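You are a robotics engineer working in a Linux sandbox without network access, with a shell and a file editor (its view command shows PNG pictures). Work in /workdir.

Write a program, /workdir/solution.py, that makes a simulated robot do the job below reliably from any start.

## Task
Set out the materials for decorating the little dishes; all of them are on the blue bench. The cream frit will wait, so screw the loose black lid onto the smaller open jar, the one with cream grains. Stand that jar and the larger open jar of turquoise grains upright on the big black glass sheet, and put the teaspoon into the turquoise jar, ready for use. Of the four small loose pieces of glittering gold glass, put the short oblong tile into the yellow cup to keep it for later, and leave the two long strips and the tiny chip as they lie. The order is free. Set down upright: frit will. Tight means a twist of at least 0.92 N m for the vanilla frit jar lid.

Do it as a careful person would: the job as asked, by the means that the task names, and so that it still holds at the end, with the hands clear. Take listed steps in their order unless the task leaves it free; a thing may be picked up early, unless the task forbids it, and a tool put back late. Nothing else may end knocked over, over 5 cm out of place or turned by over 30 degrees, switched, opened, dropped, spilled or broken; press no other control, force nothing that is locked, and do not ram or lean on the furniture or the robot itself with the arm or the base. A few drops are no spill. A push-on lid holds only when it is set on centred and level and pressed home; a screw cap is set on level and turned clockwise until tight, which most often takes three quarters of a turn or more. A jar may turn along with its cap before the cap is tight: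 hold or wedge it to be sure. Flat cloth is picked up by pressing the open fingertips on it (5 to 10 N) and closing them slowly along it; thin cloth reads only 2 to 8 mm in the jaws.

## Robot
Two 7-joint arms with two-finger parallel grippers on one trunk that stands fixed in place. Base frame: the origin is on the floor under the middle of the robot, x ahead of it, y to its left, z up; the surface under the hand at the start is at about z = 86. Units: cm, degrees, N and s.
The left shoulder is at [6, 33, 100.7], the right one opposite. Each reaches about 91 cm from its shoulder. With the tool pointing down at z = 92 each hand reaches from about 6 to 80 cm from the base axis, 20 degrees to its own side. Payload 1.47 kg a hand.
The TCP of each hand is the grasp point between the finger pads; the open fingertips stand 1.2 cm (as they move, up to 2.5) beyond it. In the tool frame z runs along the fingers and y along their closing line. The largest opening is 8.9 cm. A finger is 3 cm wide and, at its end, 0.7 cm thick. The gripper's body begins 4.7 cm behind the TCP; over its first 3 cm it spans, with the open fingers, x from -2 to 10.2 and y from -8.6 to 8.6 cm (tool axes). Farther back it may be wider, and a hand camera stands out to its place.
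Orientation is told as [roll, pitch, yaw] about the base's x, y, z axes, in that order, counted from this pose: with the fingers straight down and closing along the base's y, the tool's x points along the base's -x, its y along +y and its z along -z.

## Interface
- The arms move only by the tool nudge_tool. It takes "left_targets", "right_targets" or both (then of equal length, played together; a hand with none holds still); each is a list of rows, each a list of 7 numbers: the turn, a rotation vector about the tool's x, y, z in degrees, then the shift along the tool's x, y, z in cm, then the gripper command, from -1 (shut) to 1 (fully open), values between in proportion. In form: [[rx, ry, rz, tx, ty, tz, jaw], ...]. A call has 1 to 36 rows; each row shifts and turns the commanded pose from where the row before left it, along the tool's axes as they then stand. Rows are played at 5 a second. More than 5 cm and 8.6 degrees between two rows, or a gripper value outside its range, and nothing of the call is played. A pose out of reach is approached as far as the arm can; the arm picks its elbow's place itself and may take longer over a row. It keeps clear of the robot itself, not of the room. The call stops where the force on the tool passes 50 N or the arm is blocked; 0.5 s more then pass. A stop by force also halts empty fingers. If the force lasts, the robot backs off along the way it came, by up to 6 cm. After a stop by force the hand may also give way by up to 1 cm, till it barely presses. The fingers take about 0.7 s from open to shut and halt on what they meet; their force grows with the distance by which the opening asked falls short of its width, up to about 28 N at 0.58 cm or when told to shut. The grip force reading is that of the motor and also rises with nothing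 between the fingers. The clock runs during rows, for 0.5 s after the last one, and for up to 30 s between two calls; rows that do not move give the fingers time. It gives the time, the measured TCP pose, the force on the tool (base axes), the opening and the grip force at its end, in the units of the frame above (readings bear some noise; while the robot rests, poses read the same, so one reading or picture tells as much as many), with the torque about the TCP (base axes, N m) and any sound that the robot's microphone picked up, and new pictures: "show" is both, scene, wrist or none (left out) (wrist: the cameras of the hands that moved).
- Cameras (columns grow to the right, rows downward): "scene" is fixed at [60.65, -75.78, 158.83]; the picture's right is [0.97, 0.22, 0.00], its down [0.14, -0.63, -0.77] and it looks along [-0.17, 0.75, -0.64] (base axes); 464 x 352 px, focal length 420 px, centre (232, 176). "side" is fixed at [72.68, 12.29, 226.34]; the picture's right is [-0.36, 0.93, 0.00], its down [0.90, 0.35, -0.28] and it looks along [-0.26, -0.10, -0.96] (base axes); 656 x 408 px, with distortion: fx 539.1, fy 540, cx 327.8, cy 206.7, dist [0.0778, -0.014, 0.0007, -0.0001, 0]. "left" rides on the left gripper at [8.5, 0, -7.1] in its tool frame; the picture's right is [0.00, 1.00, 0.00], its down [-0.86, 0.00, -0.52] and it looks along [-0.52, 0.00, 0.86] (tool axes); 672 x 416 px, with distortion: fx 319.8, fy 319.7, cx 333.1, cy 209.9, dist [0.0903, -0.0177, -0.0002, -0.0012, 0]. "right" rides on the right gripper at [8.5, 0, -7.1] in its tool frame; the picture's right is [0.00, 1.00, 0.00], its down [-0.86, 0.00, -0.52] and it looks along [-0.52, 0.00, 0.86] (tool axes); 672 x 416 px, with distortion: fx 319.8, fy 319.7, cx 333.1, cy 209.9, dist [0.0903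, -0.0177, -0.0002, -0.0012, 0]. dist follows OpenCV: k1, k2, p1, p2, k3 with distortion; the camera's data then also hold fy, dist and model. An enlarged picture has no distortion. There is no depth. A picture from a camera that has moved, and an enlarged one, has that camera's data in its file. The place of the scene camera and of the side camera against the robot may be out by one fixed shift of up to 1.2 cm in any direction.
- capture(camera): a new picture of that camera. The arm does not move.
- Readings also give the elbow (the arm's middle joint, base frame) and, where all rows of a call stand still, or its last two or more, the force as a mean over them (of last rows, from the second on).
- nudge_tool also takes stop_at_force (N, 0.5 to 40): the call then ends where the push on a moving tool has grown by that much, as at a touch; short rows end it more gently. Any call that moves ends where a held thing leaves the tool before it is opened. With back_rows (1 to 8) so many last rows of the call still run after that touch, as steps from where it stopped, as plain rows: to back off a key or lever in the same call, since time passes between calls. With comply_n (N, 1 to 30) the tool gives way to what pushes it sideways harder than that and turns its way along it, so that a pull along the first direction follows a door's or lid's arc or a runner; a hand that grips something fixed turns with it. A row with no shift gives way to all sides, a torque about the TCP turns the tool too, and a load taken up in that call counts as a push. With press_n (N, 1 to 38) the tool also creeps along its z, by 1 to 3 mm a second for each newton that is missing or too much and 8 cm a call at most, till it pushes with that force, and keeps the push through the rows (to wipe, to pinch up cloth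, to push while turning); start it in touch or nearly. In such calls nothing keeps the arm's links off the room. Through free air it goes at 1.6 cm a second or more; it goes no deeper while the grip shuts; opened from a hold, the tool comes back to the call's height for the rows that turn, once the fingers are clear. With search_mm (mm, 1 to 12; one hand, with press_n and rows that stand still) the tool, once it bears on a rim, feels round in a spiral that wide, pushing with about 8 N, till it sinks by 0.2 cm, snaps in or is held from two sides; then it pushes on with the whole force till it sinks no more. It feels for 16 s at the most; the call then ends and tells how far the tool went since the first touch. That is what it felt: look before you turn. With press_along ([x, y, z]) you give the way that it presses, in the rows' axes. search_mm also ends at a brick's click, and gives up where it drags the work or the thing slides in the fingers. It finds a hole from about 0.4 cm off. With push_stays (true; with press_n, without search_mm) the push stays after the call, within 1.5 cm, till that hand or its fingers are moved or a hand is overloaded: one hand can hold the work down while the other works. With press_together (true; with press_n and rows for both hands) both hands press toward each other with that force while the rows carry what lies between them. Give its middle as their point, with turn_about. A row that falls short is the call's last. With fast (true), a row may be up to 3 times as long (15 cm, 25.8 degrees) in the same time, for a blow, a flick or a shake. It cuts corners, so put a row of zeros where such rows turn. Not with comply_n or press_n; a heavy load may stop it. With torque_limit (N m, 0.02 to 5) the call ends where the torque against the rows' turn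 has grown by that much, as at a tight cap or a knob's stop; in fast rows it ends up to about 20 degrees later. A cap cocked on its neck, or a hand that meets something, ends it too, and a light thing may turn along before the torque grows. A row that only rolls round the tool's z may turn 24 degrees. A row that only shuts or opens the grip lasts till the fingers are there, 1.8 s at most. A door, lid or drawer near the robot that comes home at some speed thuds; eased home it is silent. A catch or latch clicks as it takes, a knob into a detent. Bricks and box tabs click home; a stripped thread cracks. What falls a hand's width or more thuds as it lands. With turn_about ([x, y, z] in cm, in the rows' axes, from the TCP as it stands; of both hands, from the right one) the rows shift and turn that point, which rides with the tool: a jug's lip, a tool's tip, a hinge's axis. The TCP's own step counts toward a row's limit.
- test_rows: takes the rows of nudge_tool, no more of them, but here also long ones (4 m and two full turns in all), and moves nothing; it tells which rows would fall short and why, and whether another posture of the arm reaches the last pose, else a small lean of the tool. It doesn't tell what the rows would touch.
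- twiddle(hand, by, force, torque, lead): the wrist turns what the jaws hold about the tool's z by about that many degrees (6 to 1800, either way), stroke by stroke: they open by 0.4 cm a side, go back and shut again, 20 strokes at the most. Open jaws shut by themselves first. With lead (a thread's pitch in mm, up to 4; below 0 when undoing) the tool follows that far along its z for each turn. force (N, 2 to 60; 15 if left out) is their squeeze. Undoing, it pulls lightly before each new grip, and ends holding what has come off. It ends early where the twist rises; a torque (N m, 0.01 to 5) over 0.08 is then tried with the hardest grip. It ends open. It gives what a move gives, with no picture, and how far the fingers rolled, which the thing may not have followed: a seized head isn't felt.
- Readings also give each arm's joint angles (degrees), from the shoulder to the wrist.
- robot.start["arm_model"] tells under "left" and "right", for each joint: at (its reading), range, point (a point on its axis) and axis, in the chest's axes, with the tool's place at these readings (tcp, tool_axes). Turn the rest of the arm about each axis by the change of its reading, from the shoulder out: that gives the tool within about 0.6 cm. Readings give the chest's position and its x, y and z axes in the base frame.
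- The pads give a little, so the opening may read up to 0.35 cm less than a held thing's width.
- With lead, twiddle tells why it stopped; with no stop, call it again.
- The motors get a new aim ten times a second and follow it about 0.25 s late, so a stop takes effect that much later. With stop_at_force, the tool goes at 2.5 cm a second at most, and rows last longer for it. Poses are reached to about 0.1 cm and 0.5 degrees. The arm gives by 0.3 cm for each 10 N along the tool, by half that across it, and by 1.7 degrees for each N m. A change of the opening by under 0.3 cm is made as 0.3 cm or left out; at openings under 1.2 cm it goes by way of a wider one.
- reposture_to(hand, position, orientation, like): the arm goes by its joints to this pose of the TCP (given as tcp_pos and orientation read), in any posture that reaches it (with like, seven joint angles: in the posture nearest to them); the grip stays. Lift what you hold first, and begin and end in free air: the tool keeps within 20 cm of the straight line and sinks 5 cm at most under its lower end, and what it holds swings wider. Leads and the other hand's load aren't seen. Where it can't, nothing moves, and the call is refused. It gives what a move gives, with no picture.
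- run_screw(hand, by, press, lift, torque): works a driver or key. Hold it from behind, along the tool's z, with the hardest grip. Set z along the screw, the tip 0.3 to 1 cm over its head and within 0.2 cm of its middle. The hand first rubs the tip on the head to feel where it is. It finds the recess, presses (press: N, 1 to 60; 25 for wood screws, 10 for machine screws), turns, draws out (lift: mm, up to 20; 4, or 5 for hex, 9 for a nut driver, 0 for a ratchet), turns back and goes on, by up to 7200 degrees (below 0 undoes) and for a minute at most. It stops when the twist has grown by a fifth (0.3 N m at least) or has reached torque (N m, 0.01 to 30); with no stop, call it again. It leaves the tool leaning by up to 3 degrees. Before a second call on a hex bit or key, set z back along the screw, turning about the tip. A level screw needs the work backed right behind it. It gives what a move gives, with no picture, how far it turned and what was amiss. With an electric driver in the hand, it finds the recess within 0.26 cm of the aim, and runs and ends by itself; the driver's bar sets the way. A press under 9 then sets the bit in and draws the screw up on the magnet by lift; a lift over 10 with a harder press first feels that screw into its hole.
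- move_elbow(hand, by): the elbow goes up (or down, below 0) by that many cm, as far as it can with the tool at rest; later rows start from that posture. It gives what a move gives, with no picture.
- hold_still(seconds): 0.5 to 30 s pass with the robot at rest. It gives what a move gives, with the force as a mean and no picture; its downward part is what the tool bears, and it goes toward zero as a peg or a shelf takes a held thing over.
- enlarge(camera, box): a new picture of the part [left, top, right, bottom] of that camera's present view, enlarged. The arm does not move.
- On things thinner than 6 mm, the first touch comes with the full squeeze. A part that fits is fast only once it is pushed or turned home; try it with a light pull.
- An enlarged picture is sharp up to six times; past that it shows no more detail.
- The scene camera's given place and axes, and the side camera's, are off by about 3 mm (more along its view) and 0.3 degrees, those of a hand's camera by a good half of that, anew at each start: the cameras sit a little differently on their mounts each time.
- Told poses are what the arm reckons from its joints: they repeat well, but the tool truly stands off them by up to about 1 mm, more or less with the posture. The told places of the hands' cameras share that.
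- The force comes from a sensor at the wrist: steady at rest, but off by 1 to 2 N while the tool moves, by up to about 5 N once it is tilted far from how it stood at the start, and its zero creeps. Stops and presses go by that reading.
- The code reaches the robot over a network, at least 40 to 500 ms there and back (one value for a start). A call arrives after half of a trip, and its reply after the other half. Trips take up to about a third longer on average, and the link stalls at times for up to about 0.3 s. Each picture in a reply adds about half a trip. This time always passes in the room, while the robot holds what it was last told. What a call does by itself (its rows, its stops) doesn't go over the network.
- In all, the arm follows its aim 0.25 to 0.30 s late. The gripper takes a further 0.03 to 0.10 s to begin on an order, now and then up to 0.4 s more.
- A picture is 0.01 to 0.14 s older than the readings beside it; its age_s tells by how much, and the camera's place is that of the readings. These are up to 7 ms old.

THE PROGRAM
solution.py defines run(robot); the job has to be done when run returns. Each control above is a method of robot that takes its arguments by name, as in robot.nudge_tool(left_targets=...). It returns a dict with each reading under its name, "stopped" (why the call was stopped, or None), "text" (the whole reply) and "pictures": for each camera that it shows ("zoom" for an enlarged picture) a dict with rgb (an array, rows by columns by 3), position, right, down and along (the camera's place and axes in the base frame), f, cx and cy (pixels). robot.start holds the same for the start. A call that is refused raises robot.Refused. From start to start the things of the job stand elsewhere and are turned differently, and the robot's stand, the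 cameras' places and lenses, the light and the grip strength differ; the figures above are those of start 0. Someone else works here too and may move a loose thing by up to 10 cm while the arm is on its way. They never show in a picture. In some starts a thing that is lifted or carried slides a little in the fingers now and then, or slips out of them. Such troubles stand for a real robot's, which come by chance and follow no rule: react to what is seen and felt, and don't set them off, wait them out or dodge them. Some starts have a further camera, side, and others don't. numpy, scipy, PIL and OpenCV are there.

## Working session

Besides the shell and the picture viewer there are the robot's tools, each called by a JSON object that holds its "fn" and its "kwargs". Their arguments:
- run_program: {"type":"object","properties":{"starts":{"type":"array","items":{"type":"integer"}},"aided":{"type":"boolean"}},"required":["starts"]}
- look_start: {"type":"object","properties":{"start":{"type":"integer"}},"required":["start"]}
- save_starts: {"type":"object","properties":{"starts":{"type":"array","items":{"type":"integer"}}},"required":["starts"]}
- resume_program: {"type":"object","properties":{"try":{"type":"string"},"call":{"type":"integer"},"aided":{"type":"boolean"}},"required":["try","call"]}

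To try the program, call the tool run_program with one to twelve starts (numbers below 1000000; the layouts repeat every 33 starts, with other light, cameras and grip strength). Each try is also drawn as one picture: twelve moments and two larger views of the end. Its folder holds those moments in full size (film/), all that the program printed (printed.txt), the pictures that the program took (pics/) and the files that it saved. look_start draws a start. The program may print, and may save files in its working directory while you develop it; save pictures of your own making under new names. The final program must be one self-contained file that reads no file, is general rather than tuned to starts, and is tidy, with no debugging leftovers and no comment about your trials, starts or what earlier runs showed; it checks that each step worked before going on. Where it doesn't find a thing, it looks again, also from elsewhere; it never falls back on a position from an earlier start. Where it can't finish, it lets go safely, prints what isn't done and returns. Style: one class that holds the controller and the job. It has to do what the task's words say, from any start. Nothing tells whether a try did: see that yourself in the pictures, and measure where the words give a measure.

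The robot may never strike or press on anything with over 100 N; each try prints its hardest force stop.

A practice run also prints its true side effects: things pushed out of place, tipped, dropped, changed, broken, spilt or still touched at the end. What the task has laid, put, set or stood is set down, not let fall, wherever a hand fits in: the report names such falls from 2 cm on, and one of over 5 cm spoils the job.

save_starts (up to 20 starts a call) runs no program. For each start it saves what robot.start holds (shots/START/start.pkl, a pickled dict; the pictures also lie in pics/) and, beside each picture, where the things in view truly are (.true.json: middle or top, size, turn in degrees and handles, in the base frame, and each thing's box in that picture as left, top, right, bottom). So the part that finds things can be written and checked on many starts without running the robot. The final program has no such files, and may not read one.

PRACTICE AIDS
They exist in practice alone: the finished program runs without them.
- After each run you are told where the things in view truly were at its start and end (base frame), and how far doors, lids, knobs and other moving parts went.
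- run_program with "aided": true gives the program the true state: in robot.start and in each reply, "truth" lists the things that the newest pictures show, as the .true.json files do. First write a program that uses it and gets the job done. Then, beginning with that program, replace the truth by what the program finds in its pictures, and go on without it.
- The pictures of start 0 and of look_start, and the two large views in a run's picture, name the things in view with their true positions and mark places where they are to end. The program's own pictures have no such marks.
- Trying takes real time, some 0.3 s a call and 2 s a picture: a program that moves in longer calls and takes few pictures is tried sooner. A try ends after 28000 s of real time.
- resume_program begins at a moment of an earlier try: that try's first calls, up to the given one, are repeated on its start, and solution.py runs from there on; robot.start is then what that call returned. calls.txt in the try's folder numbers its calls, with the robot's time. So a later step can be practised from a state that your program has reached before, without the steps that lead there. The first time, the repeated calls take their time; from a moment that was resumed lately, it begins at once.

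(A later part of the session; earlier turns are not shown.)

```bash
cd /workdir && wc -l src/*.py && cat src/a_head.py src/b_motion.py
```

```text
  166 src/a_head.py
  218 src/b_motion.py
  245 src/c_vision.py
  385 src/d_job.py
 1014 total
"""Set out the frit jars, the teaspoon and the gold tile for decorating the dishes."""
import functools
import itertools

import cv2
import numpy as np
from scipy.ndimage import gaussian_filter1d
from scipy.optimize import minimize
from scipy.spatial.transform import Rotation

UP = np.array([0.0, 0.0, 1.0])
FINGERS_DOWN = np.diag([-1.0, 1.0, -1.0])
SIDE = {"left": 1, "right": -1}
SHOULDER = np.array([6.0, 33.0, 100.7])
OPEN = 8.87
WRIST_RANGE = 160.0
BENCH = 86.0
GLASS = 0.3
WORK_AREA = (22.0, 82.0, -72.0, 76.0)
TIGHT, AIMED_TWIST = 0.92, 1.15

# Stances of the left hand (x, y, z, heading), mirrored for the right; the last one is out of the other's way.
VIEWPOINTS = [(35, 12, 127, 180), (45, 18, 122, -90), (58, 14, 113, 0), (38, 50, 120, 135)]
HOLDING_POSTURE = [46, 13, -30, 141, 104, 81, -151]
HOLDING_LEAN, HOLDING_HEIGHT = 85.0, 5.4

# Sizes in cm. "circle" is the radius and height of the edge or collar ring that marks the thing,
# "grip" the height of the TCP over its foot and the width that the fingers meet there.
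ROUND = {
    "cup": dict(radius=3.4, height=5.5, circle=(3.33, 5.5)),
    "lid": dict(radius=3.35, height=1.6, circle=(3.28, 1.6), grip=(2.2, 6.7)),
    "turquoise": dict(radius=4.0, height=11.0, circle=(3.41, 9.25), ring=1, grip=(11.4, 6.6)),
    "vanilla": dict(radius=3.7, height=9.0, circle=(3.12, 7.2), ring=-1),
    "closed": dict(radius=3.7, height=9.4, circle=(3.28, 9.4), grip=(9.7, 6.7)),
}
THREAD_PITCH = 0.4
TILE_LENGTH, TILE_WIDTH = 2.8, 1.8
SPOON_LENGTH = 14.0
SPOON_OUTLINE = ([-7.0, -6.7, -5.5, -3.0, 0.0, 2.0, 2.5, 3.3, 4.5, 5.8, 6.6, 7.0],
                 [0.1, 0.42, 0.46, 0.36, 0.22, 0.22, 0.7, 1.25, 1.45, 1.2, 0.7, 0.2])


def unit(heading):
    """Level unit vector toward a heading in degrees."""
    return np.array([np.cos(np.radians(heading)), np.sin(np.radians(heading)), 0.0])


def at(place, z):
    return np.array([place[0], place[1], z], float)


def apart(a, b):
    """Level distance between two places."""
    return float(np.hypot(a[0] - b[0], a[1] - b[1]))


def wrap(angle):
    return (angle + 180.0) % 360.0 - 180.0


def aim(heading, lean=0.0):
    """Tool axes with the camera toward heading and the fingers leaning to the camera's side."""
    return Rotation.from_euler("yz", [lean, heading + 180.0], degrees=True).as_matrix() @ FINGERS_DOWN


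def outward(hand, place):
    """The heading from a hand's shoulder to a place: the middle of the wrist's range there."""
    return np.degrees(np.arctan2(place[1] - SHOULDER[1] * SIDE[hand], place[0] - SHOULDER[0]))


def stance(hand, position, heading, lean=0.0):
    """A pose as x, y, z, heading and lean, the heading counted so that the wrist can turn from one to another."""
    middle = outward(hand, position)
    return np.array([*position, middle + wrap(heading - middle), lean], float)


def in_reach(hand, pose):
    """The stance itself or, where an upright hand cannot get to it, the nearest one toward the shoulder."""
    shoulder = SHOULDER * [1, SIDE[hand], 1]
    reach = np.sqrt(63.8 ** 2 - (pose[2] + 24.7 - shoulder[2]) ** 2) + 7.6
    return pose - np.array([*unit(outward(hand, pose)) * max(apart(pose, shoulder) - reach, 0), 0, 0])


def between(start, end, step, turn=7.5):
    """Stances from after start up to end, at most step cm and turn degrees apart."""
    change = abs(end - start)
    count = int(np.ceil(max(np.linalg.norm(change[:3]) / step, change[3:].sum() / turn, 1)))
    return list(np.linspace(start, end, count + 1)[1:])


def raised(pose, by):
    return pose + np.array([0, 0, by, 0, 0])


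def tip_reach(width):
    """How far the fingertips stand beyond the TCP at an opening."""
    return float(np.interp(width, [0, 2.5, 3.5, 5, 6.7, 7.4, OPEN], [2.45, 2.47, 2.42, 2.27, 1.91, 1.7, 1.18]))


def hand_boxes(width):
    """The hand as boxes (x0, x1, y0, y1, z0, z1) in the tool frame: the fingers first, then the rest."""
    half, tip = width / 2, tip_reach(width)
    finger = [(-1.5, 1.5, half, half + 0.75, tip - 2.0, tip),
              (-1.5, 1.5, half, half + 1.5, tip - 5.0, tip - 2.0),
              (-1.0, 1.0, half, half / 2 + 6.4, -7.7, tip - 5.0)]
    mirrored = [(a, b, -d, -c, e, f) for a, b, c, d, e, f in finger]
    return finger + mirrored + [(-2.2, 2.2, -5.2, 5.2, -8.0, -4.7), (-3.8, 3.8, -5.2, 5.2, -15.0, -8.0),
                                (7.0, 10.7, -1.4, 1.4, -9.3, -5.6), (3.8, 7.0, -0.6, 0.6, -12.0, -8.0),
                                (-5.5, -3.8, -2.0, 2.0, -12.0, -8.0), (-4.3, 4.3, -4.3, 4.3, -29.0, -15.0)]


def box_points(box, spacing=1.6):
    axes = [np.linspace(lo, hi, int(np.ceil((hi - lo) / spacing)) + 1) for lo, hi in zip(box[::2], box[1::2])]
    return np.array(list(itertools.product(*axes)))


@functools.lru_cache
def hand_points(width):
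    return np.vstack([box_points(box) for box in hand_boxes(width)])


def project(view, points):
    """Pixel columns and rows of points in the base frame; far outside the picture where there are none."""
    rel = np.asarray(points, np.float32) - np.float32(view["position"])
    depth = rel @ np.float32(view["along"])
    scale = 1 / np.maximum(depth, 0.5)
    x, y = rel @ np.float32(view["right"]) * scale, rel @ np.float32(view["down"]) * scale
    unseen = (depth < 0.5) | (x * x + y * y > 3.0)
    k1, k2, p1, p2, k3 = (float(k) for k in view.get("dist", np.zeros(5)))
    r2 = np.minimum(x * x + y * y, 3.0)
    gain = 1 + r2 * (k1 + r2 * (k2 + r2 * k3))
    u = view["cx"] + view["f"] * (x * gain + 2 * p1 * x * y + p2 * (r2 + 2 * x * x))
    v = view["cy"] + view.get("fy", view["f"]) * (y * gain + 2 * p2 * x * y + p1 * (r2 + 2 * y * y))
    return np.where(unseen, -99, u).astype(np.float32), np.where(unseen, -99, v).astype(np.float32)


def sample(view, image, points):
    """Values of an image of this view at a two-dimensional array of points; zero outside it."""
    return cv2.remap(np.asarray(image, np.float32), *project(view, points), cv2.INTER_LINEAR)


def level_grid(area, step, z):
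    """Points of a level plane, rows along x and columns along y."""
    xs, ys = np.meshgrid(np.arange(area[0], area[1], step), np.arange(area[2], area[3], step), indexing="ij")
    return np.dstack([xs, ys, np.full_like(xs, z)]).astype(np.float32)


def around(place, reach):
    return (place[0] - reach, place[0] + reach, place[1] - reach, place[1] + reach)


def offsets(reach, step):
    """The x and y of a square kernel's cells."""
    line = np.arange(-round(reach / step), round(reach / step) + 1) * step
    return np.meshgrid(line, line, indexing="ij")


def mean_under(image, kernel):
    kernel = np.asarray(kernel, np.float32)
    return cv2.filter2D(image, -1, kernel / kernel.sum(), borderType=cv2.BORDER_CONSTANT)


def ramp(value, low, high):
    return np.clip((value - low) / (high - low), 0.0, 1.0)


class FritSetter:
    """Drives both arms, finds the things with the hand cameras and does the job step by step.

    A step that goes wrong raises RuntimeError; the hands are then freed and the step is tried again.
    """

    def __init__(self, robot):
        self.robot = robot
        self.reading = robot.start
        self.aimed = {hand: self.pose(hand) for hand in SIDE}
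        self.opening = dict.fromkeys(SIDE, OPEN)
        self.held = dict.fromkeys(SIDE)
        self.usual_posture = list(robot.start["right_joint angles"])
        self.bench_colour = {}
        self.camera_error = {}
        self.things = {}
        self.sheet = None
        self.loose = {"tile", "cup", "turquoise", "spoon", "lid", "vanilla"}
        self.done = set()

    # ---------------------------------------------------------------- moving

    def pose(self, hand):
        turn = Rotation.from_euler("xyz", self.reading[hand + "_orientation"], degrees=True)
        return np.array(self.reading[hand + "_tcp_pos"], float), turn.as_matrix() @ FINGERS_DOWN

    def width(self, hand):
        return self.reading[hand + "_gripper_width"]

    def wrench(self, hand):
        return np.array([self.reading[hand + "_wrist_force"], self.reading[hand + "_moment"]], float)

    def now(self, hand):
        """The stance that the hand was last sent to."""
        position, axes = self.aimed[hand]
        heading = np.degrees(np.arctan2(axes[1, 1], axes[0, 1])) + 90
        wrist = outward(hand, position) + SIDE[hand] * self.reading[hand + "_joint angles"][6]
        lean = np.degrees(np.arctan2(axes[:, 2] @ unit(heading), -axes[2, 2]))
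        return np.array([*position, wrist + wrap(heading - wrist), lean])

    def play(self, hand, stances, **stops):
        """Go through the stances, one a row. Gives True if a touch or the twist stopped the hand."""
        for first in range(0, len(stances), 36):
            rows = []
            for pose in stances[first:first + 36]:
                position, axes = self.aimed[hand]
                self.aimed[hand] = (pose[:3], aim(*pose[3:]))
                turn = Rotation.from_matrix(axes.T @ self.aimed[hand][1]).as_rotvec(degrees=True)
                row = [*turn, *(axes.T @ (pose[:3] - position)), 2 * self.opening[hand] / OPEN - 1]
                rows.append([round(float(value), 5) for value in row])
            self.reading = self.robot.nudge_tool(**{hand + "_targets": rows}, **stops)
            if self.reading["stopped"]:
                self.aimed = {side: self.pose(side) for side in SIDE}
            self.check_hold(hand)
            if self.reading["stopped"]:
                return True
        return False

    def move(self, hand, *corners, step=3.5, **stops):
        """Go straight from corner to corner, with a short rest at each; nothing may stop the hand."""
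        corners = [self.now(hand), *corners]
        stances = [pose for start, end in zip(corners, corners[1:]) if abs(end - start).max() > 0.01
                   for pose in between(start, end, step) + [end]]
        if self.play(hand, stances, **stops):
            raise RuntimeError(f"the {hand} hand was stopped: {self.reading['stopped']}")
        position, axes = self.pose(hand)
        turn = Rotation.from_matrix(axes.T @ self.aimed[hand][1]).magnitude()
        if np.linalg.norm(position - corners[-1][:3]) > 0.6 or np.degrees(turn) > 3:
            self.aimed[hand] = (position, axes)
            raise RuntimeError(f"the {hand} hand fell short of its aim")

    def rest(self, hand, rows=2):
        self.play(hand, [self.now(hand)] * rows)

    def set_jaws(self, hand, opening):
        if opening != self.opening[hand]:
            self.opening[hand] = opening
            self.rest(hand)

    def touch_down(self, hand, depth, force=3.0, step=0.15):
        """Sink until something is met, and give the height of the TCP there; None if nothing is."""
        start = self.now(hand)
        met = self.play(hand, between(start, raised(start, -depth), step), stop_at_force=force)
        return self.pose(hand)[0][2] if met else None

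    def reposture(self, hand, pose, like):
        angles = Rotation.from_matrix(aim(*pose[3:]) @ FINGERS_DOWN).as_euler("xyz", degrees=True)
        self.reading = self.robot.reposture_to(hand=hand, position=pose[:3].tolist(), orientation=angles.tolist(), like=like)
        self.aimed[hand] = self.pose(hand)

    def obstacles(self, ignored):
        """Upright cylinders (x, y, radius, top) around the things that have been seen."""
        cylinders = []
        for name, thing in self.things.items():
            if name in ignored:
                continue
            if name == "spoon":
                cylinders += [(*(thing["place"] + along * unit(thing["heading"])[:2]), 1.6, BENCH + 1.4)
                              for along in np.linspace(-5.6, 5.6, 6)]
            elif name == "turquoise" and "spoon" not in self.loose:
                cylinders.append((*thing["place"], 5.0, BENCH + 16.5))
            elif name in ROUND:
                cylinders.append((*thing["place"], ROUND[name]["radius"], BENCH + GLASS + ROUND[name]["height"]))
        return cylinders

    def room(self, hand, stances, opening=None, ignored=()):
        """The least gap that the hand and its load leave to the things at these stances."""
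        points = hand_points(round(self.width(hand) if opening is None else opening, 1))
        if self.held[hand]:
            points = np.vstack([points, self.held[hand]["points"]])
            ignored = (*ignored, self.held[hand]["name"])
        points = np.vstack([pose[:3] + points @ aim(*pose[3:]).T for pose in stances])
        return min((np.maximum(np.hypot(points[:, 0] - x, points[:, 1] - y) - radius, points[:, 2] - top).min()
                    for x, y, radius, top in self.obstacles(ignored)), default=99.0)

    def roomiest(self, hand, choices, opening=None, ignored=(), liked=None):
        """Of several lists of stances, the one that leaves room and whose heading is nearest to the liked one."""
        if not choices:
            raise RuntimeError(f"the {hand} wrist cannot turn that far")
        liked = self.now(hand)[3] if liked is None else liked
        return max(choices, key=lambda stances: min(self.room(hand, stances, opening, ignored), 2.0)
                   - 0.002 * abs(stances[0][3] - liked))

    def need_room(self, hand, pose, name):
        if self.room(hand, [pose], ignored=(name,)) < 0.2:
            raise RuntimeError(f"there is no room for the {hand} hand at the {name}")

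    def fly(self, hand, end, swerves=(0,), **pace):
        """Rise as far as needed to pass the things, cross over to a stance and sink to it."""
        start = self.now(hand)
        lowest = max(min(start[2], end[2]), 0 if self.held[hand] or apart(start, end) < 6 else BENCH + 16)
        aside = np.array([start[1] - end[1], end[0] - start[0], 0, 0, 0]) / max(apart(start, end), 1)
        for level, swerve, share in itertools.product(lowest + np.arange(0, 24, 1.5), swerves, (0.5, 0.25, 0.75)):
            first, last = (in_reach(hand, raised(pose, level - pose[2])) if level > pose[2] else pose for pose in (start, end))
            corners = [first, first + share * (last - first) + swerve * aside, last] if swerve else [first, last]
            if (not swerve and share != 0.5) or (swerve and not 32 < corners[1][0] < 64):
                continue
            way = [pose for a, b in zip(corners, corners[1:]) for pose in between(a, b, 2.0, 15)]
            if self.room(hand, way) > min(1.2, self.room(hand, [first, last]) - 0.1) > 0.3:
                return self.move(hand, *corners, end, **pace)
        raise RuntimeError(f"there is no clear way for the {hand} hand")

    def skim(self, hand, name, gap):
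        """Carry the load low toward a thing while the way is clear, and stop that far from it."""
        start, place = self.now(hand), self.things[name]["place"]
        way = between(start, np.array([*place, *start[2:]]), 1.0)
        clear = list(itertools.takewhile(lambda pose: apart(pose, place) > gap and self.room(hand, [pose]) > 2.5
                                         and abs(pose[3] - outward(hand, pose)) < WRIST_RANGE, way))
        if clear:
            self.move(hand, clear[-1], step=1.0)

    def to_viewpoint(self, hand, viewpoint):
        x, y, z, heading = viewpoint
        self.fly(hand, stance(hand, (x, y * SIDE[hand], z), heading * SIDE[hand]))

    def park(self, hand):
        self.to_viewpoint(hand, VIEWPOINTS[-1])

    # ---------------------------------------------------------------- holding

    def gripping(self, hand):
        return self.reading[hand + "_grasp_force"] > 2.5

    def grasp(self, hand, name, width, points, opening=0.0):
        """Close the fingers on a thing of this width; points outline it in the tool frame."""
        self.set_jaws(hand, opening)
        self.rest(hand, 1)
        if abs(self.width(hand) - width) > 0.45 or not self.gripping(hand):
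            self.set_jaws(hand, min(max(self.width(hand), width) + 0.6, OPEN))
            self.things.pop(name)
            raise RuntimeError(f"the fingers missed the {name}")
        self.held[hand] = dict(name=name, width=self.width(hand), points=np.array(points), home=self.now(hand))

    def check_hold(self, hand):
        held = self.held[hand]
        if held and (self.width(hand) < held["width"] - 0.4 or not self.gripping(hand)):
            self.held[hand] = None
            self.things.pop(held["name"])
            raise RuntimeError(f"the {held['name']} slipped out of the fingers")

    def release(self, hand, play=1.2):
        self.held[hand] = None
        self.set_jaws(hand, min(self.width(hand) + play, OPEN))

    def put_back(self, hand):
        """Set what the hand holds down where it was taken from."""
        home = self.held[hand]["home"]
        height = max(self.now(hand)[2] - home[2], 1.8)
        self.fly(hand, raised(home, height), step=2.0)
        self.touch_down(hand, height + 1.0, step=0.3)
        self.release(hand, 0.6)

    def free_hands(self):
        """After a setback: set down what is held and draw both hands up clear of everything."""
        for hand in SIDE:
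            for action in (self.put_back, self.withdraw):
                try:
                    if action == self.withdraw or self.held[hand]:
                        action(hand)
                except (RuntimeError, self.robot.Refused) as trouble:
                    print(f"While freeing the {hand} hand: {trouble}")
                    self.aimed[hand] = self.pose(hand)

    def withdraw(self, hand):
        """Let go, lift the hand clear and bring it back to pointing down."""
        if self.held[hand]:
            self.touch_down(hand, self.now(hand)[2] - BENCH, step=0.3)
        if self.gripping(hand):
            self.release(hand)
        start = self.now(hand)
        if start[4] > 70:
            self.set_jaws(hand, OPEN)
            back = start - np.array([*5 * unit(start[3]), 0, 0]) * (start[2] < BENCH + 12)
            self.move(hand, back, raised(back, BENCH + 31 - back[2]), step=2.5)
            self.reposture(hand, stance(hand, (36, -24, BENCH + 34), 130), self.usual_posture)
        elif start[2] < BENCH + 21:
            self.move(hand, raised(start, 2.0), in_reach(hand, raised(start, max(BENCH + 21 - start[2], 2.0))), step=2.5)
```

```bash
cd /workdir && cat src/c_vision.py
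```

```text
    # ---------------------------------------------------------------- seeing

    def develop(self, hand, picture):
        """Add to a hand camera's picture its colours, taken against the blue of the bench, and where the fingers are."""
        view = dict(picture)
        rgb = cv2.GaussianBlur(np.float32(picture["rgb"]), (0, 0), 0.7) + 8
        blue = (rgb[..., 2] > 1.15 * rgb[..., :2].max(axis=2)) & (rgb[..., 2] > 60)
        if hand not in self.bench_colour or blue.mean() > 0.3:
            self.bench_colour[hand] = np.median(rgb[blue] if blue.any() else rgb.reshape(-1, 3), axis=0)
        view["colour"] = rgb / self.bench_colour[hand]
        red, green, light = np.moveaxis(np.log(view["colour"]), 2, 0)
        red, green = red - light, green - light
        grain = np.sqrt(cv2.blur((light - cv2.blur(light, (7, 7))) ** 2, (5, 5)))
        view["not bench"] = ramp(np.maximum(red, green), 0.12, 0.38)
        view["yellow"] = ramp(red, 1.05, 1.5)
        shine = view["colour"][..., 0] - 1.9 * view["colour"][..., 2]
        brightest = np.maximum(cv2.dilate(cv2.blur(shine, (3, 3)), np.ones((7, 7))), 0.25)
        view["gold"] = ramp(shine / brightest, 0.25, 0.65) * view["yellow"]
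        view["turquoise"] = ramp(green - red, 0.1, 0.25) * ramp(green, 0.25, 0.4)
        view["cream"] = ramp(red, 0.55, 0.7) * ramp(red, 1.4, 1.1) * ramp(light, -1.6, -1.3) * ramp(grain, 0.04, 0.09)
        view["plain dark"] = (ramp(abs(red - 0.5), 0.3, 0.2) * ramp(light, -0.2, -0.4) * ramp(grain, 0.12, 0.06))
        view["black"] = ramp(light, -1.0, -1.3) * ramp(red, 1.3, 1.0)
        view["free"] = np.ones(red.shape, np.float32)
        position, axes = self.pose(hand)
        for box in hand_boxes(self.width(hand))[:6]:
            grown = np.array(box) + np.tile([-0.25, 0.25], 3)
            pixels = np.column_stack(project(view, position + box_points(grown, 0.8) @ axes.T))
            pixels = pixels[pixels[:, 1] > 0]
            if len(pixels) > 2:
                cv2.fillConvexPoly(view["free"], cv2.convexHull(np.int32(pixels)), 0.0)
        view["position"] = np.array(view["position"]) - axes[:, :2] @ self.camera_error.get(hand, np.zeros(2))
        return view

    def on_sheet(self, place, margin=0.0):
        return self.sheet is not None and cv2.pointPolygonTest(self.sheet, tuple(map(float, place)), True) > margin

    def foot_height(self, name):
        """The height of what a thing stands on: the sheet if it was last seen there, else the bench."""
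        return BENCH + GLASS * (name in self.things and self.on_sheet(self.things[name]["place"]))

    def bare_ground(self, view, ground):
        """Places where the view shows the black "sheet" or the "bench", and how far around each it is bare."""
        step = 0.3
        grid = level_grid(WORK_AREA, step, BENCH + GLASS)
        colour = view["black"] if ground == "sheet" else 1 - view["not bench"]
        bare = cv2.morphologyEx(np.uint8(sample(view, colour * view["free"], grid) > 0.5), cv2.MORPH_CLOSE, np.ones((4, 4)))
        _, labels, stats, _ = cv2.connectedComponentsWithStats(cv2.morphologyEx(bare, cv2.MORPH_OPEN, np.ones((9, 9))))
        sizes = stats[:, cv2.CC_STAT_AREA] * (np.minimum(stats[:, 2], stats[:, 3]) * step > 10.5)
        sizes[0] = 0
        if sizes.max() * step ** 2 < 250:
            return np.zeros((0, 2)), np.zeros(0)
        bare = labels == sizes.argmax()
        if ground == "sheet":
            self.sheet = cv2.convexHull(grid[bare, :2].copy())
        bare &= cv2.dilate(np.uint8(sample(view, view["gold"], grid) > 0.3), np.ones((9, 9))) == 0
        reach = cv2.distanceTransform(np.pad(np.uint8(bare), 1), cv2.DIST_L2, 5)[1:-1, 1:-1] * step
        return np.float64(grid[bare][:, :2]), reach[bare]

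    @staticmethod
    def clear_of_gold(tile, heading, opening):
        """How far along the tile the fingers should stand to keep off the other pieces of gold glass."""
        along, across = offsets(5.0, 0.05)
        middle = at(tile["place"] + tile.get("shift", 0), BENCH + 2 * GLASS)
        gold = sample(tile["view"], tile["view"]["gold"], middle + along[..., None] * unit(heading) + across[..., None] * unit(heading + 90))
        others = (gold > 0.5) & ((abs(along) > TILE_LENGTH / 2 + 0.15) | (abs(across) > TILE_WIDTH / 2 + 0.15))
        gap = cv2.distanceTransform(np.uint8(~others), cv2.DIST_L2, 5) * 0.05
        track = (abs(across) > TILE_WIDTH / 2) & (abs(across) < opening / 2 + 0.75)
        return max(np.arange(-1.0, 1.01, 0.1), key=lambda shift: min(gap[track & (abs(along - shift) < 1.5)].min(), 0.5) - 0.1 * abs(shift))

    @staticmethod
    def shows_tile_in(cup):
        """Whether a patch of the cup's pale floor is covered by gold."""
        x, y = offsets(1.8, 0.1)
        colour = sample(cup["view"], cup["view"]["colour"], at(cup["place"], BENCH + 0.5) + np.dstack([x, y, 0 * x]))
        warmth = np.log((colour[..., 0] + 0.01) / (colour[..., 2] + 0.01))[np.hypot(x, y) < 1.8]
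        return np.percentile(warmth, 80) - np.percentile(warmth, 20) > 0.36

    def find(self, view, name, area=WORK_AREA):
        """Where this view shows the named thing, as a dict with its "place" and the "score" of the match; else None."""
        if name == "tile":
            return self.find_tile(view, area)
        if name == "spoon":
            return self.find_spoon(view, area)
        return self.find_round(view, name, area)

    def find_round(self, view, name, area):
        """Search for the thing's circle where the colours suit it, then fit the circle."""
        step = 0.15
        radius, height = ROUND[name]["circle"]
        area = np.array(area) + [-7, 7, -7, 7]
        grid = level_grid(area, step, self.foot_height(name) + height)
        x, y = offsets(6.0, step)
        distance = np.hypot(x, y) + 1e-6

        def share(colour, z, inner, outer):
            plane = level_grid(area, step, self.foot_height(name) + z)
            part = (distance > inner) & (distance < outer)
            seen = mean_under(sample(view, view["free"], plane), part)
            return mean_under(sample(view, view[colour] * view["free"], plane), part) / np.maximum(seen, 0.5)

        if name == "cup":
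            suits = ramp(share("yellow", height, 0, 3.0), 0.55, 0.85)
        elif name == "turquoise":
            suits = ramp(share("turquoise", 4.0, 0, 3.5), 0.04, 0.2)
        elif name == "vanilla":
            suits = ramp(share("cream", 3.0, 0, 3.2), 0.12, 0.4) * ramp(share("plain dark", 9.4, 0, 3.0), 0.7, 0.5)
        elif name == "closed":
            suits = ramp(share("plain dark", height, 0, 2.8), 0.55, 0.8) * ramp(share("cream", 2.5, 0, 3.6), 0.01, 0.05)
        else:
            suits = ramp(share("plain dark", height, 0, 2.8), 0.55, 0.8) * ramp(share("plain dark", height, 4.3, 5.5), 0.6, 0.35)
        flat = cv2.GaussianBlur(sample(view, np.log(view["colour"] + 0.2), grid), (0, 0), 0.7)
        free = cv2.erode(sample(view, view["free"], grid), np.ones((5, 5))) > 0.99
        along_x, along_y = np.gradient(flat, axis=(0, 1))
        tensor = [(along_x * along_x).sum(2), (along_x * along_y).sum(2), (along_y * along_y).sum(2)]
        weight = free / (tensor[0] + tensor[2] + 0.004)
        band = abs(distance - radius) < (0.25 if "ring" in ROUND[name] else 0.15)
        roundness = sum(cv2.filter2D(np.float32(part * weight), -1, np.float32(band * turn / distance ** 2 / band.sum()))
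                        for part, turn in zip(tensor, (x * x - y * y, 4 * x * y, y * y - x * x)))
        score = (roundness * suits)[40:-40, 40:-40].copy()
        for _ in range(3):
            row, column = np.unravel_index(score.argmax(), score.shape)
            if score[row, column] < 0.12:
                break
            found = self.fit_circle(view, name, grid[row + 40, column + 40])
            if found:
                return dict(found, score=found["score"] * float(suits[row + 40, column + 40]))
            score[max(row - 5, 0):row + 6, max(column - 5, 0):column + 6] = 0
        return None

    @staticmethod
    def fit_circle(view, name, centre, least=0.5):
        """Fit the thing's circle near a centre, ray by ray; None unless that share of it is seen."""
        radius, ring = ROUND[name]["circle"][0], ROUND[name].get("ring")
        rays = np.array([unit(angle) for angle in range(0, 360, 4)])
        step = 0.02
        steps = np.arange(-45, 46) * step
        centre, design = np.array(centre, float), np.column_stack([rays[:, :2], np.ones(len(rays))])
        for window in (0.45, 0.3, 0.2):
            points = centre + rays[:, None] * (radius + steps)[None, :, None]
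            lines = gaussian_filter1d(sample(view, view["colour"], points), 2.0, axis=1)
            lines = gaussian_filter1d(lines, 0.7, axis=0, mode="wrap")
            if ring:
                line = ring * (lines[..., 0] - 0.35 * lines[..., 2])
                response = line - (np.roll(line, 16, axis=1) + np.roll(line, -16, axis=1)) / 2
                response = gaussian_filter1d(response, 3.0, axis=1)
            else:
                response = np.linalg.norm(np.roll(lines, 5, axis=1) - np.roll(lines, -5, axis=1), axis=2) / 2
            inside = abs(steps) <= window
            peak = response[:, inside].argmax(axis=1)
            miss = steps[inside][peak]
            usable = ((response[:, inside].max(axis=1) > 0.035) & (abs(miss) < window - step)
                      & (sample(view, view["free"], points[:, 30:61]).min(axis=1) > 0.99))
            fit = np.zeros(3)
            for scale in (0.4, 0.25, 0.15, 0.12, 0.12):
                weight = usable * np.maximum(1 - ((miss - design @ fit) / scale) ** 2, 0) ** 2
                fit = np.linalg.solve(design.T * weight @ design + np.diag([0.1, 0.1, 6.0]), design.T * weight @ miss)
            centre[:2] += fit[:2]
        share = float(np.mean(usable & (abs(miss - design @ fit) < 0.12)))
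        if share < least or abs(fit[2]) > 0.13:
            return None
        return dict(place=centre[:2], score=share, grown=fit[2])

    def find_spoon(self, view, area):
        """Match the spoon's outline against whatever is not bench; "heading" points from the handle to the bowl."""
        def outline(along, across):
            half = np.interp(along, *SPOON_OUTLINE, left=-9, right=-9)
            beyond = np.maximum(abs(across) - np.maximum(half, 0), abs(along) - SPOON_LENGTH / 2)
            inner = abs(across) < np.maximum(half - 0.1, 0.15 * (half > 0))
            return inner & (along < 2.2), inner & (along >= 2.2), (beyond > 0.5) & (beyond < 1.3)

        step = 0.25
        grid = level_grid(np.array(area) + [-9, 9, -9, 9], step, BENCH + 0.7)
        steel = view["not bench"] * (1 - view["yellow"]) * view["free"]
        flat, beside = sample(view, steel, grid), sample(view, view["not bench"] * view["free"], grid)
        x, y = offsets(8.5, step)
        best = (0.0, None, None)
        for heading in range(0, 360, 6):
            c, s, _ = unit(heading)
            handle, bowl, margin = outline(x * c + y * s, y * c - x * s)
            score = np.minimum(mean_under(flat, handle) + 0.15, mean_under(flat, bowl)) - 1.5 * mean_under(beside, margin)
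            cell = np.unravel_index(score.argmax(), score.shape)
            if score[cell] > best[0]:
                best = (score[cell], grid[cell], heading)
        if best[0] < 0.3:
            return None
        along, across = np.meshgrid(np.arange(-8.4, 8.5, 0.1), np.arange(-2.8, 2.85, 0.1), indexing="ij")
        handle, bowl, margin = outline(along, across)
        beyond = ~(handle | bowl) & (abs(across) < np.interp(along, *SPOON_OUTLINE) + 0.6) & (abs(along) < 7.7)
        height = np.interp(along, [-7, -5, 2, 7], [0.2, 0.3, 1.1, 1.1])

        def cover(pose):
            points = (at(pose, BENCH) + along[..., None] * unit(pose[2]) + across[..., None] * unit(pose[2] + 90)
                      + height[..., None] * UP)
            return sample(view, steel, points)

        start = np.array([*best[1][:2], best[2]], float)
        weights = 2.0 * handle + bowl - beyond
        pose = minimize(lambda p: -(cover(p) * weights).sum(), start, method="Nelder-Mead",
                        options=dict(initial_simplex=start + np.vstack([np.zeros(3), np.diag([0.3, 0.3, 3])]),
                                     xatol=0.02, fatol=0.5)).x
        seen = cover(pose)
        score = min(seen[handle].mean() + 0.15, seen[bowl].mean()) - 1.5 * seen[margin].mean()
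        return dict(place=pose[:2], heading=wrap(pose[2]), score=float(score)) if score > 0.45 else None

    def find_tile(self, view, area):
        """Match a gold oblong of the tile's size that has little gold about it; "heading" is along its length."""
        def beyond(along, across):
            return np.maximum(abs(along) - TILE_LENGTH / 2, abs(across) - TILE_WIDTH / 2)

        step, top = 0.1, BENCH + 2 * GLASS
        gold = view["gold"] * view["free"]
        coarse = level_grid(area, 0.4, top)
        x, y = offsets(3.2, 0.4)
        flat = sample(view, gold, coarse)
        likely = mean_under(flat, np.hypot(x, y) < 1.0) - mean_under(flat, abs(np.hypot(x, y) - 2.6) < 0.6)
        x, y = offsets(2.5, step)
        best = (0.0, None, None)
        for _ in range(4):
            row, column = np.unravel_index(likely.argmax(), likely.shape)
            if likely[row, column] < 0.25:
                break
            likely[max(row - 4, 0):row + 5, max(column - 4, 0):column + 5] = 0
            grid = level_grid(around(coarse[row, column], 5.0), step, top)
            flat = sample(view, gold, grid)
            for heading in range(0, 180, 6):
                c, s, _ = unit(heading)
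                out = beyond(x * c + y * s, y * c - x * s)
                score = (mean_under(flat, out < -0.1) - mean_under(flat, (out > 0.2) & (out < 0.7)))[25:-25, 25:-25]
                cell = np.unravel_index(score.argmax(), score.shape)
                if score[cell] > best[0]:
                    best = (score[cell], grid[25:-25, 25:-25][cell], heading)
        if best[0] < 0.62:
            return None
        along, across = offsets(2.0, 0.04)
        weights = -np.tanh(beyond(along, across) / 0.06) * (abs(beyond(along, across)) < 0.3)

        def cover(pose):
            return sample(view, gold, at(pose, top) + along[..., None] * unit(pose[2]) + across[..., None] * unit(pose[2] + 90))

        start = np.array([*best[1][:2], best[2]], float)
        pose = minimize(lambda p: -(cover(p) * weights).sum(), start, method="Nelder-Mead",
                        options=dict(initial_simplex=start + np.vstack([np.zeros(3), np.diag([0.1, 0.1, 3])]),
                                     xatol=0.005, fatol=0.1)).x
        return dict(place=pose[:2], heading=wrap(pose[2]), score=float(best[0]))
```

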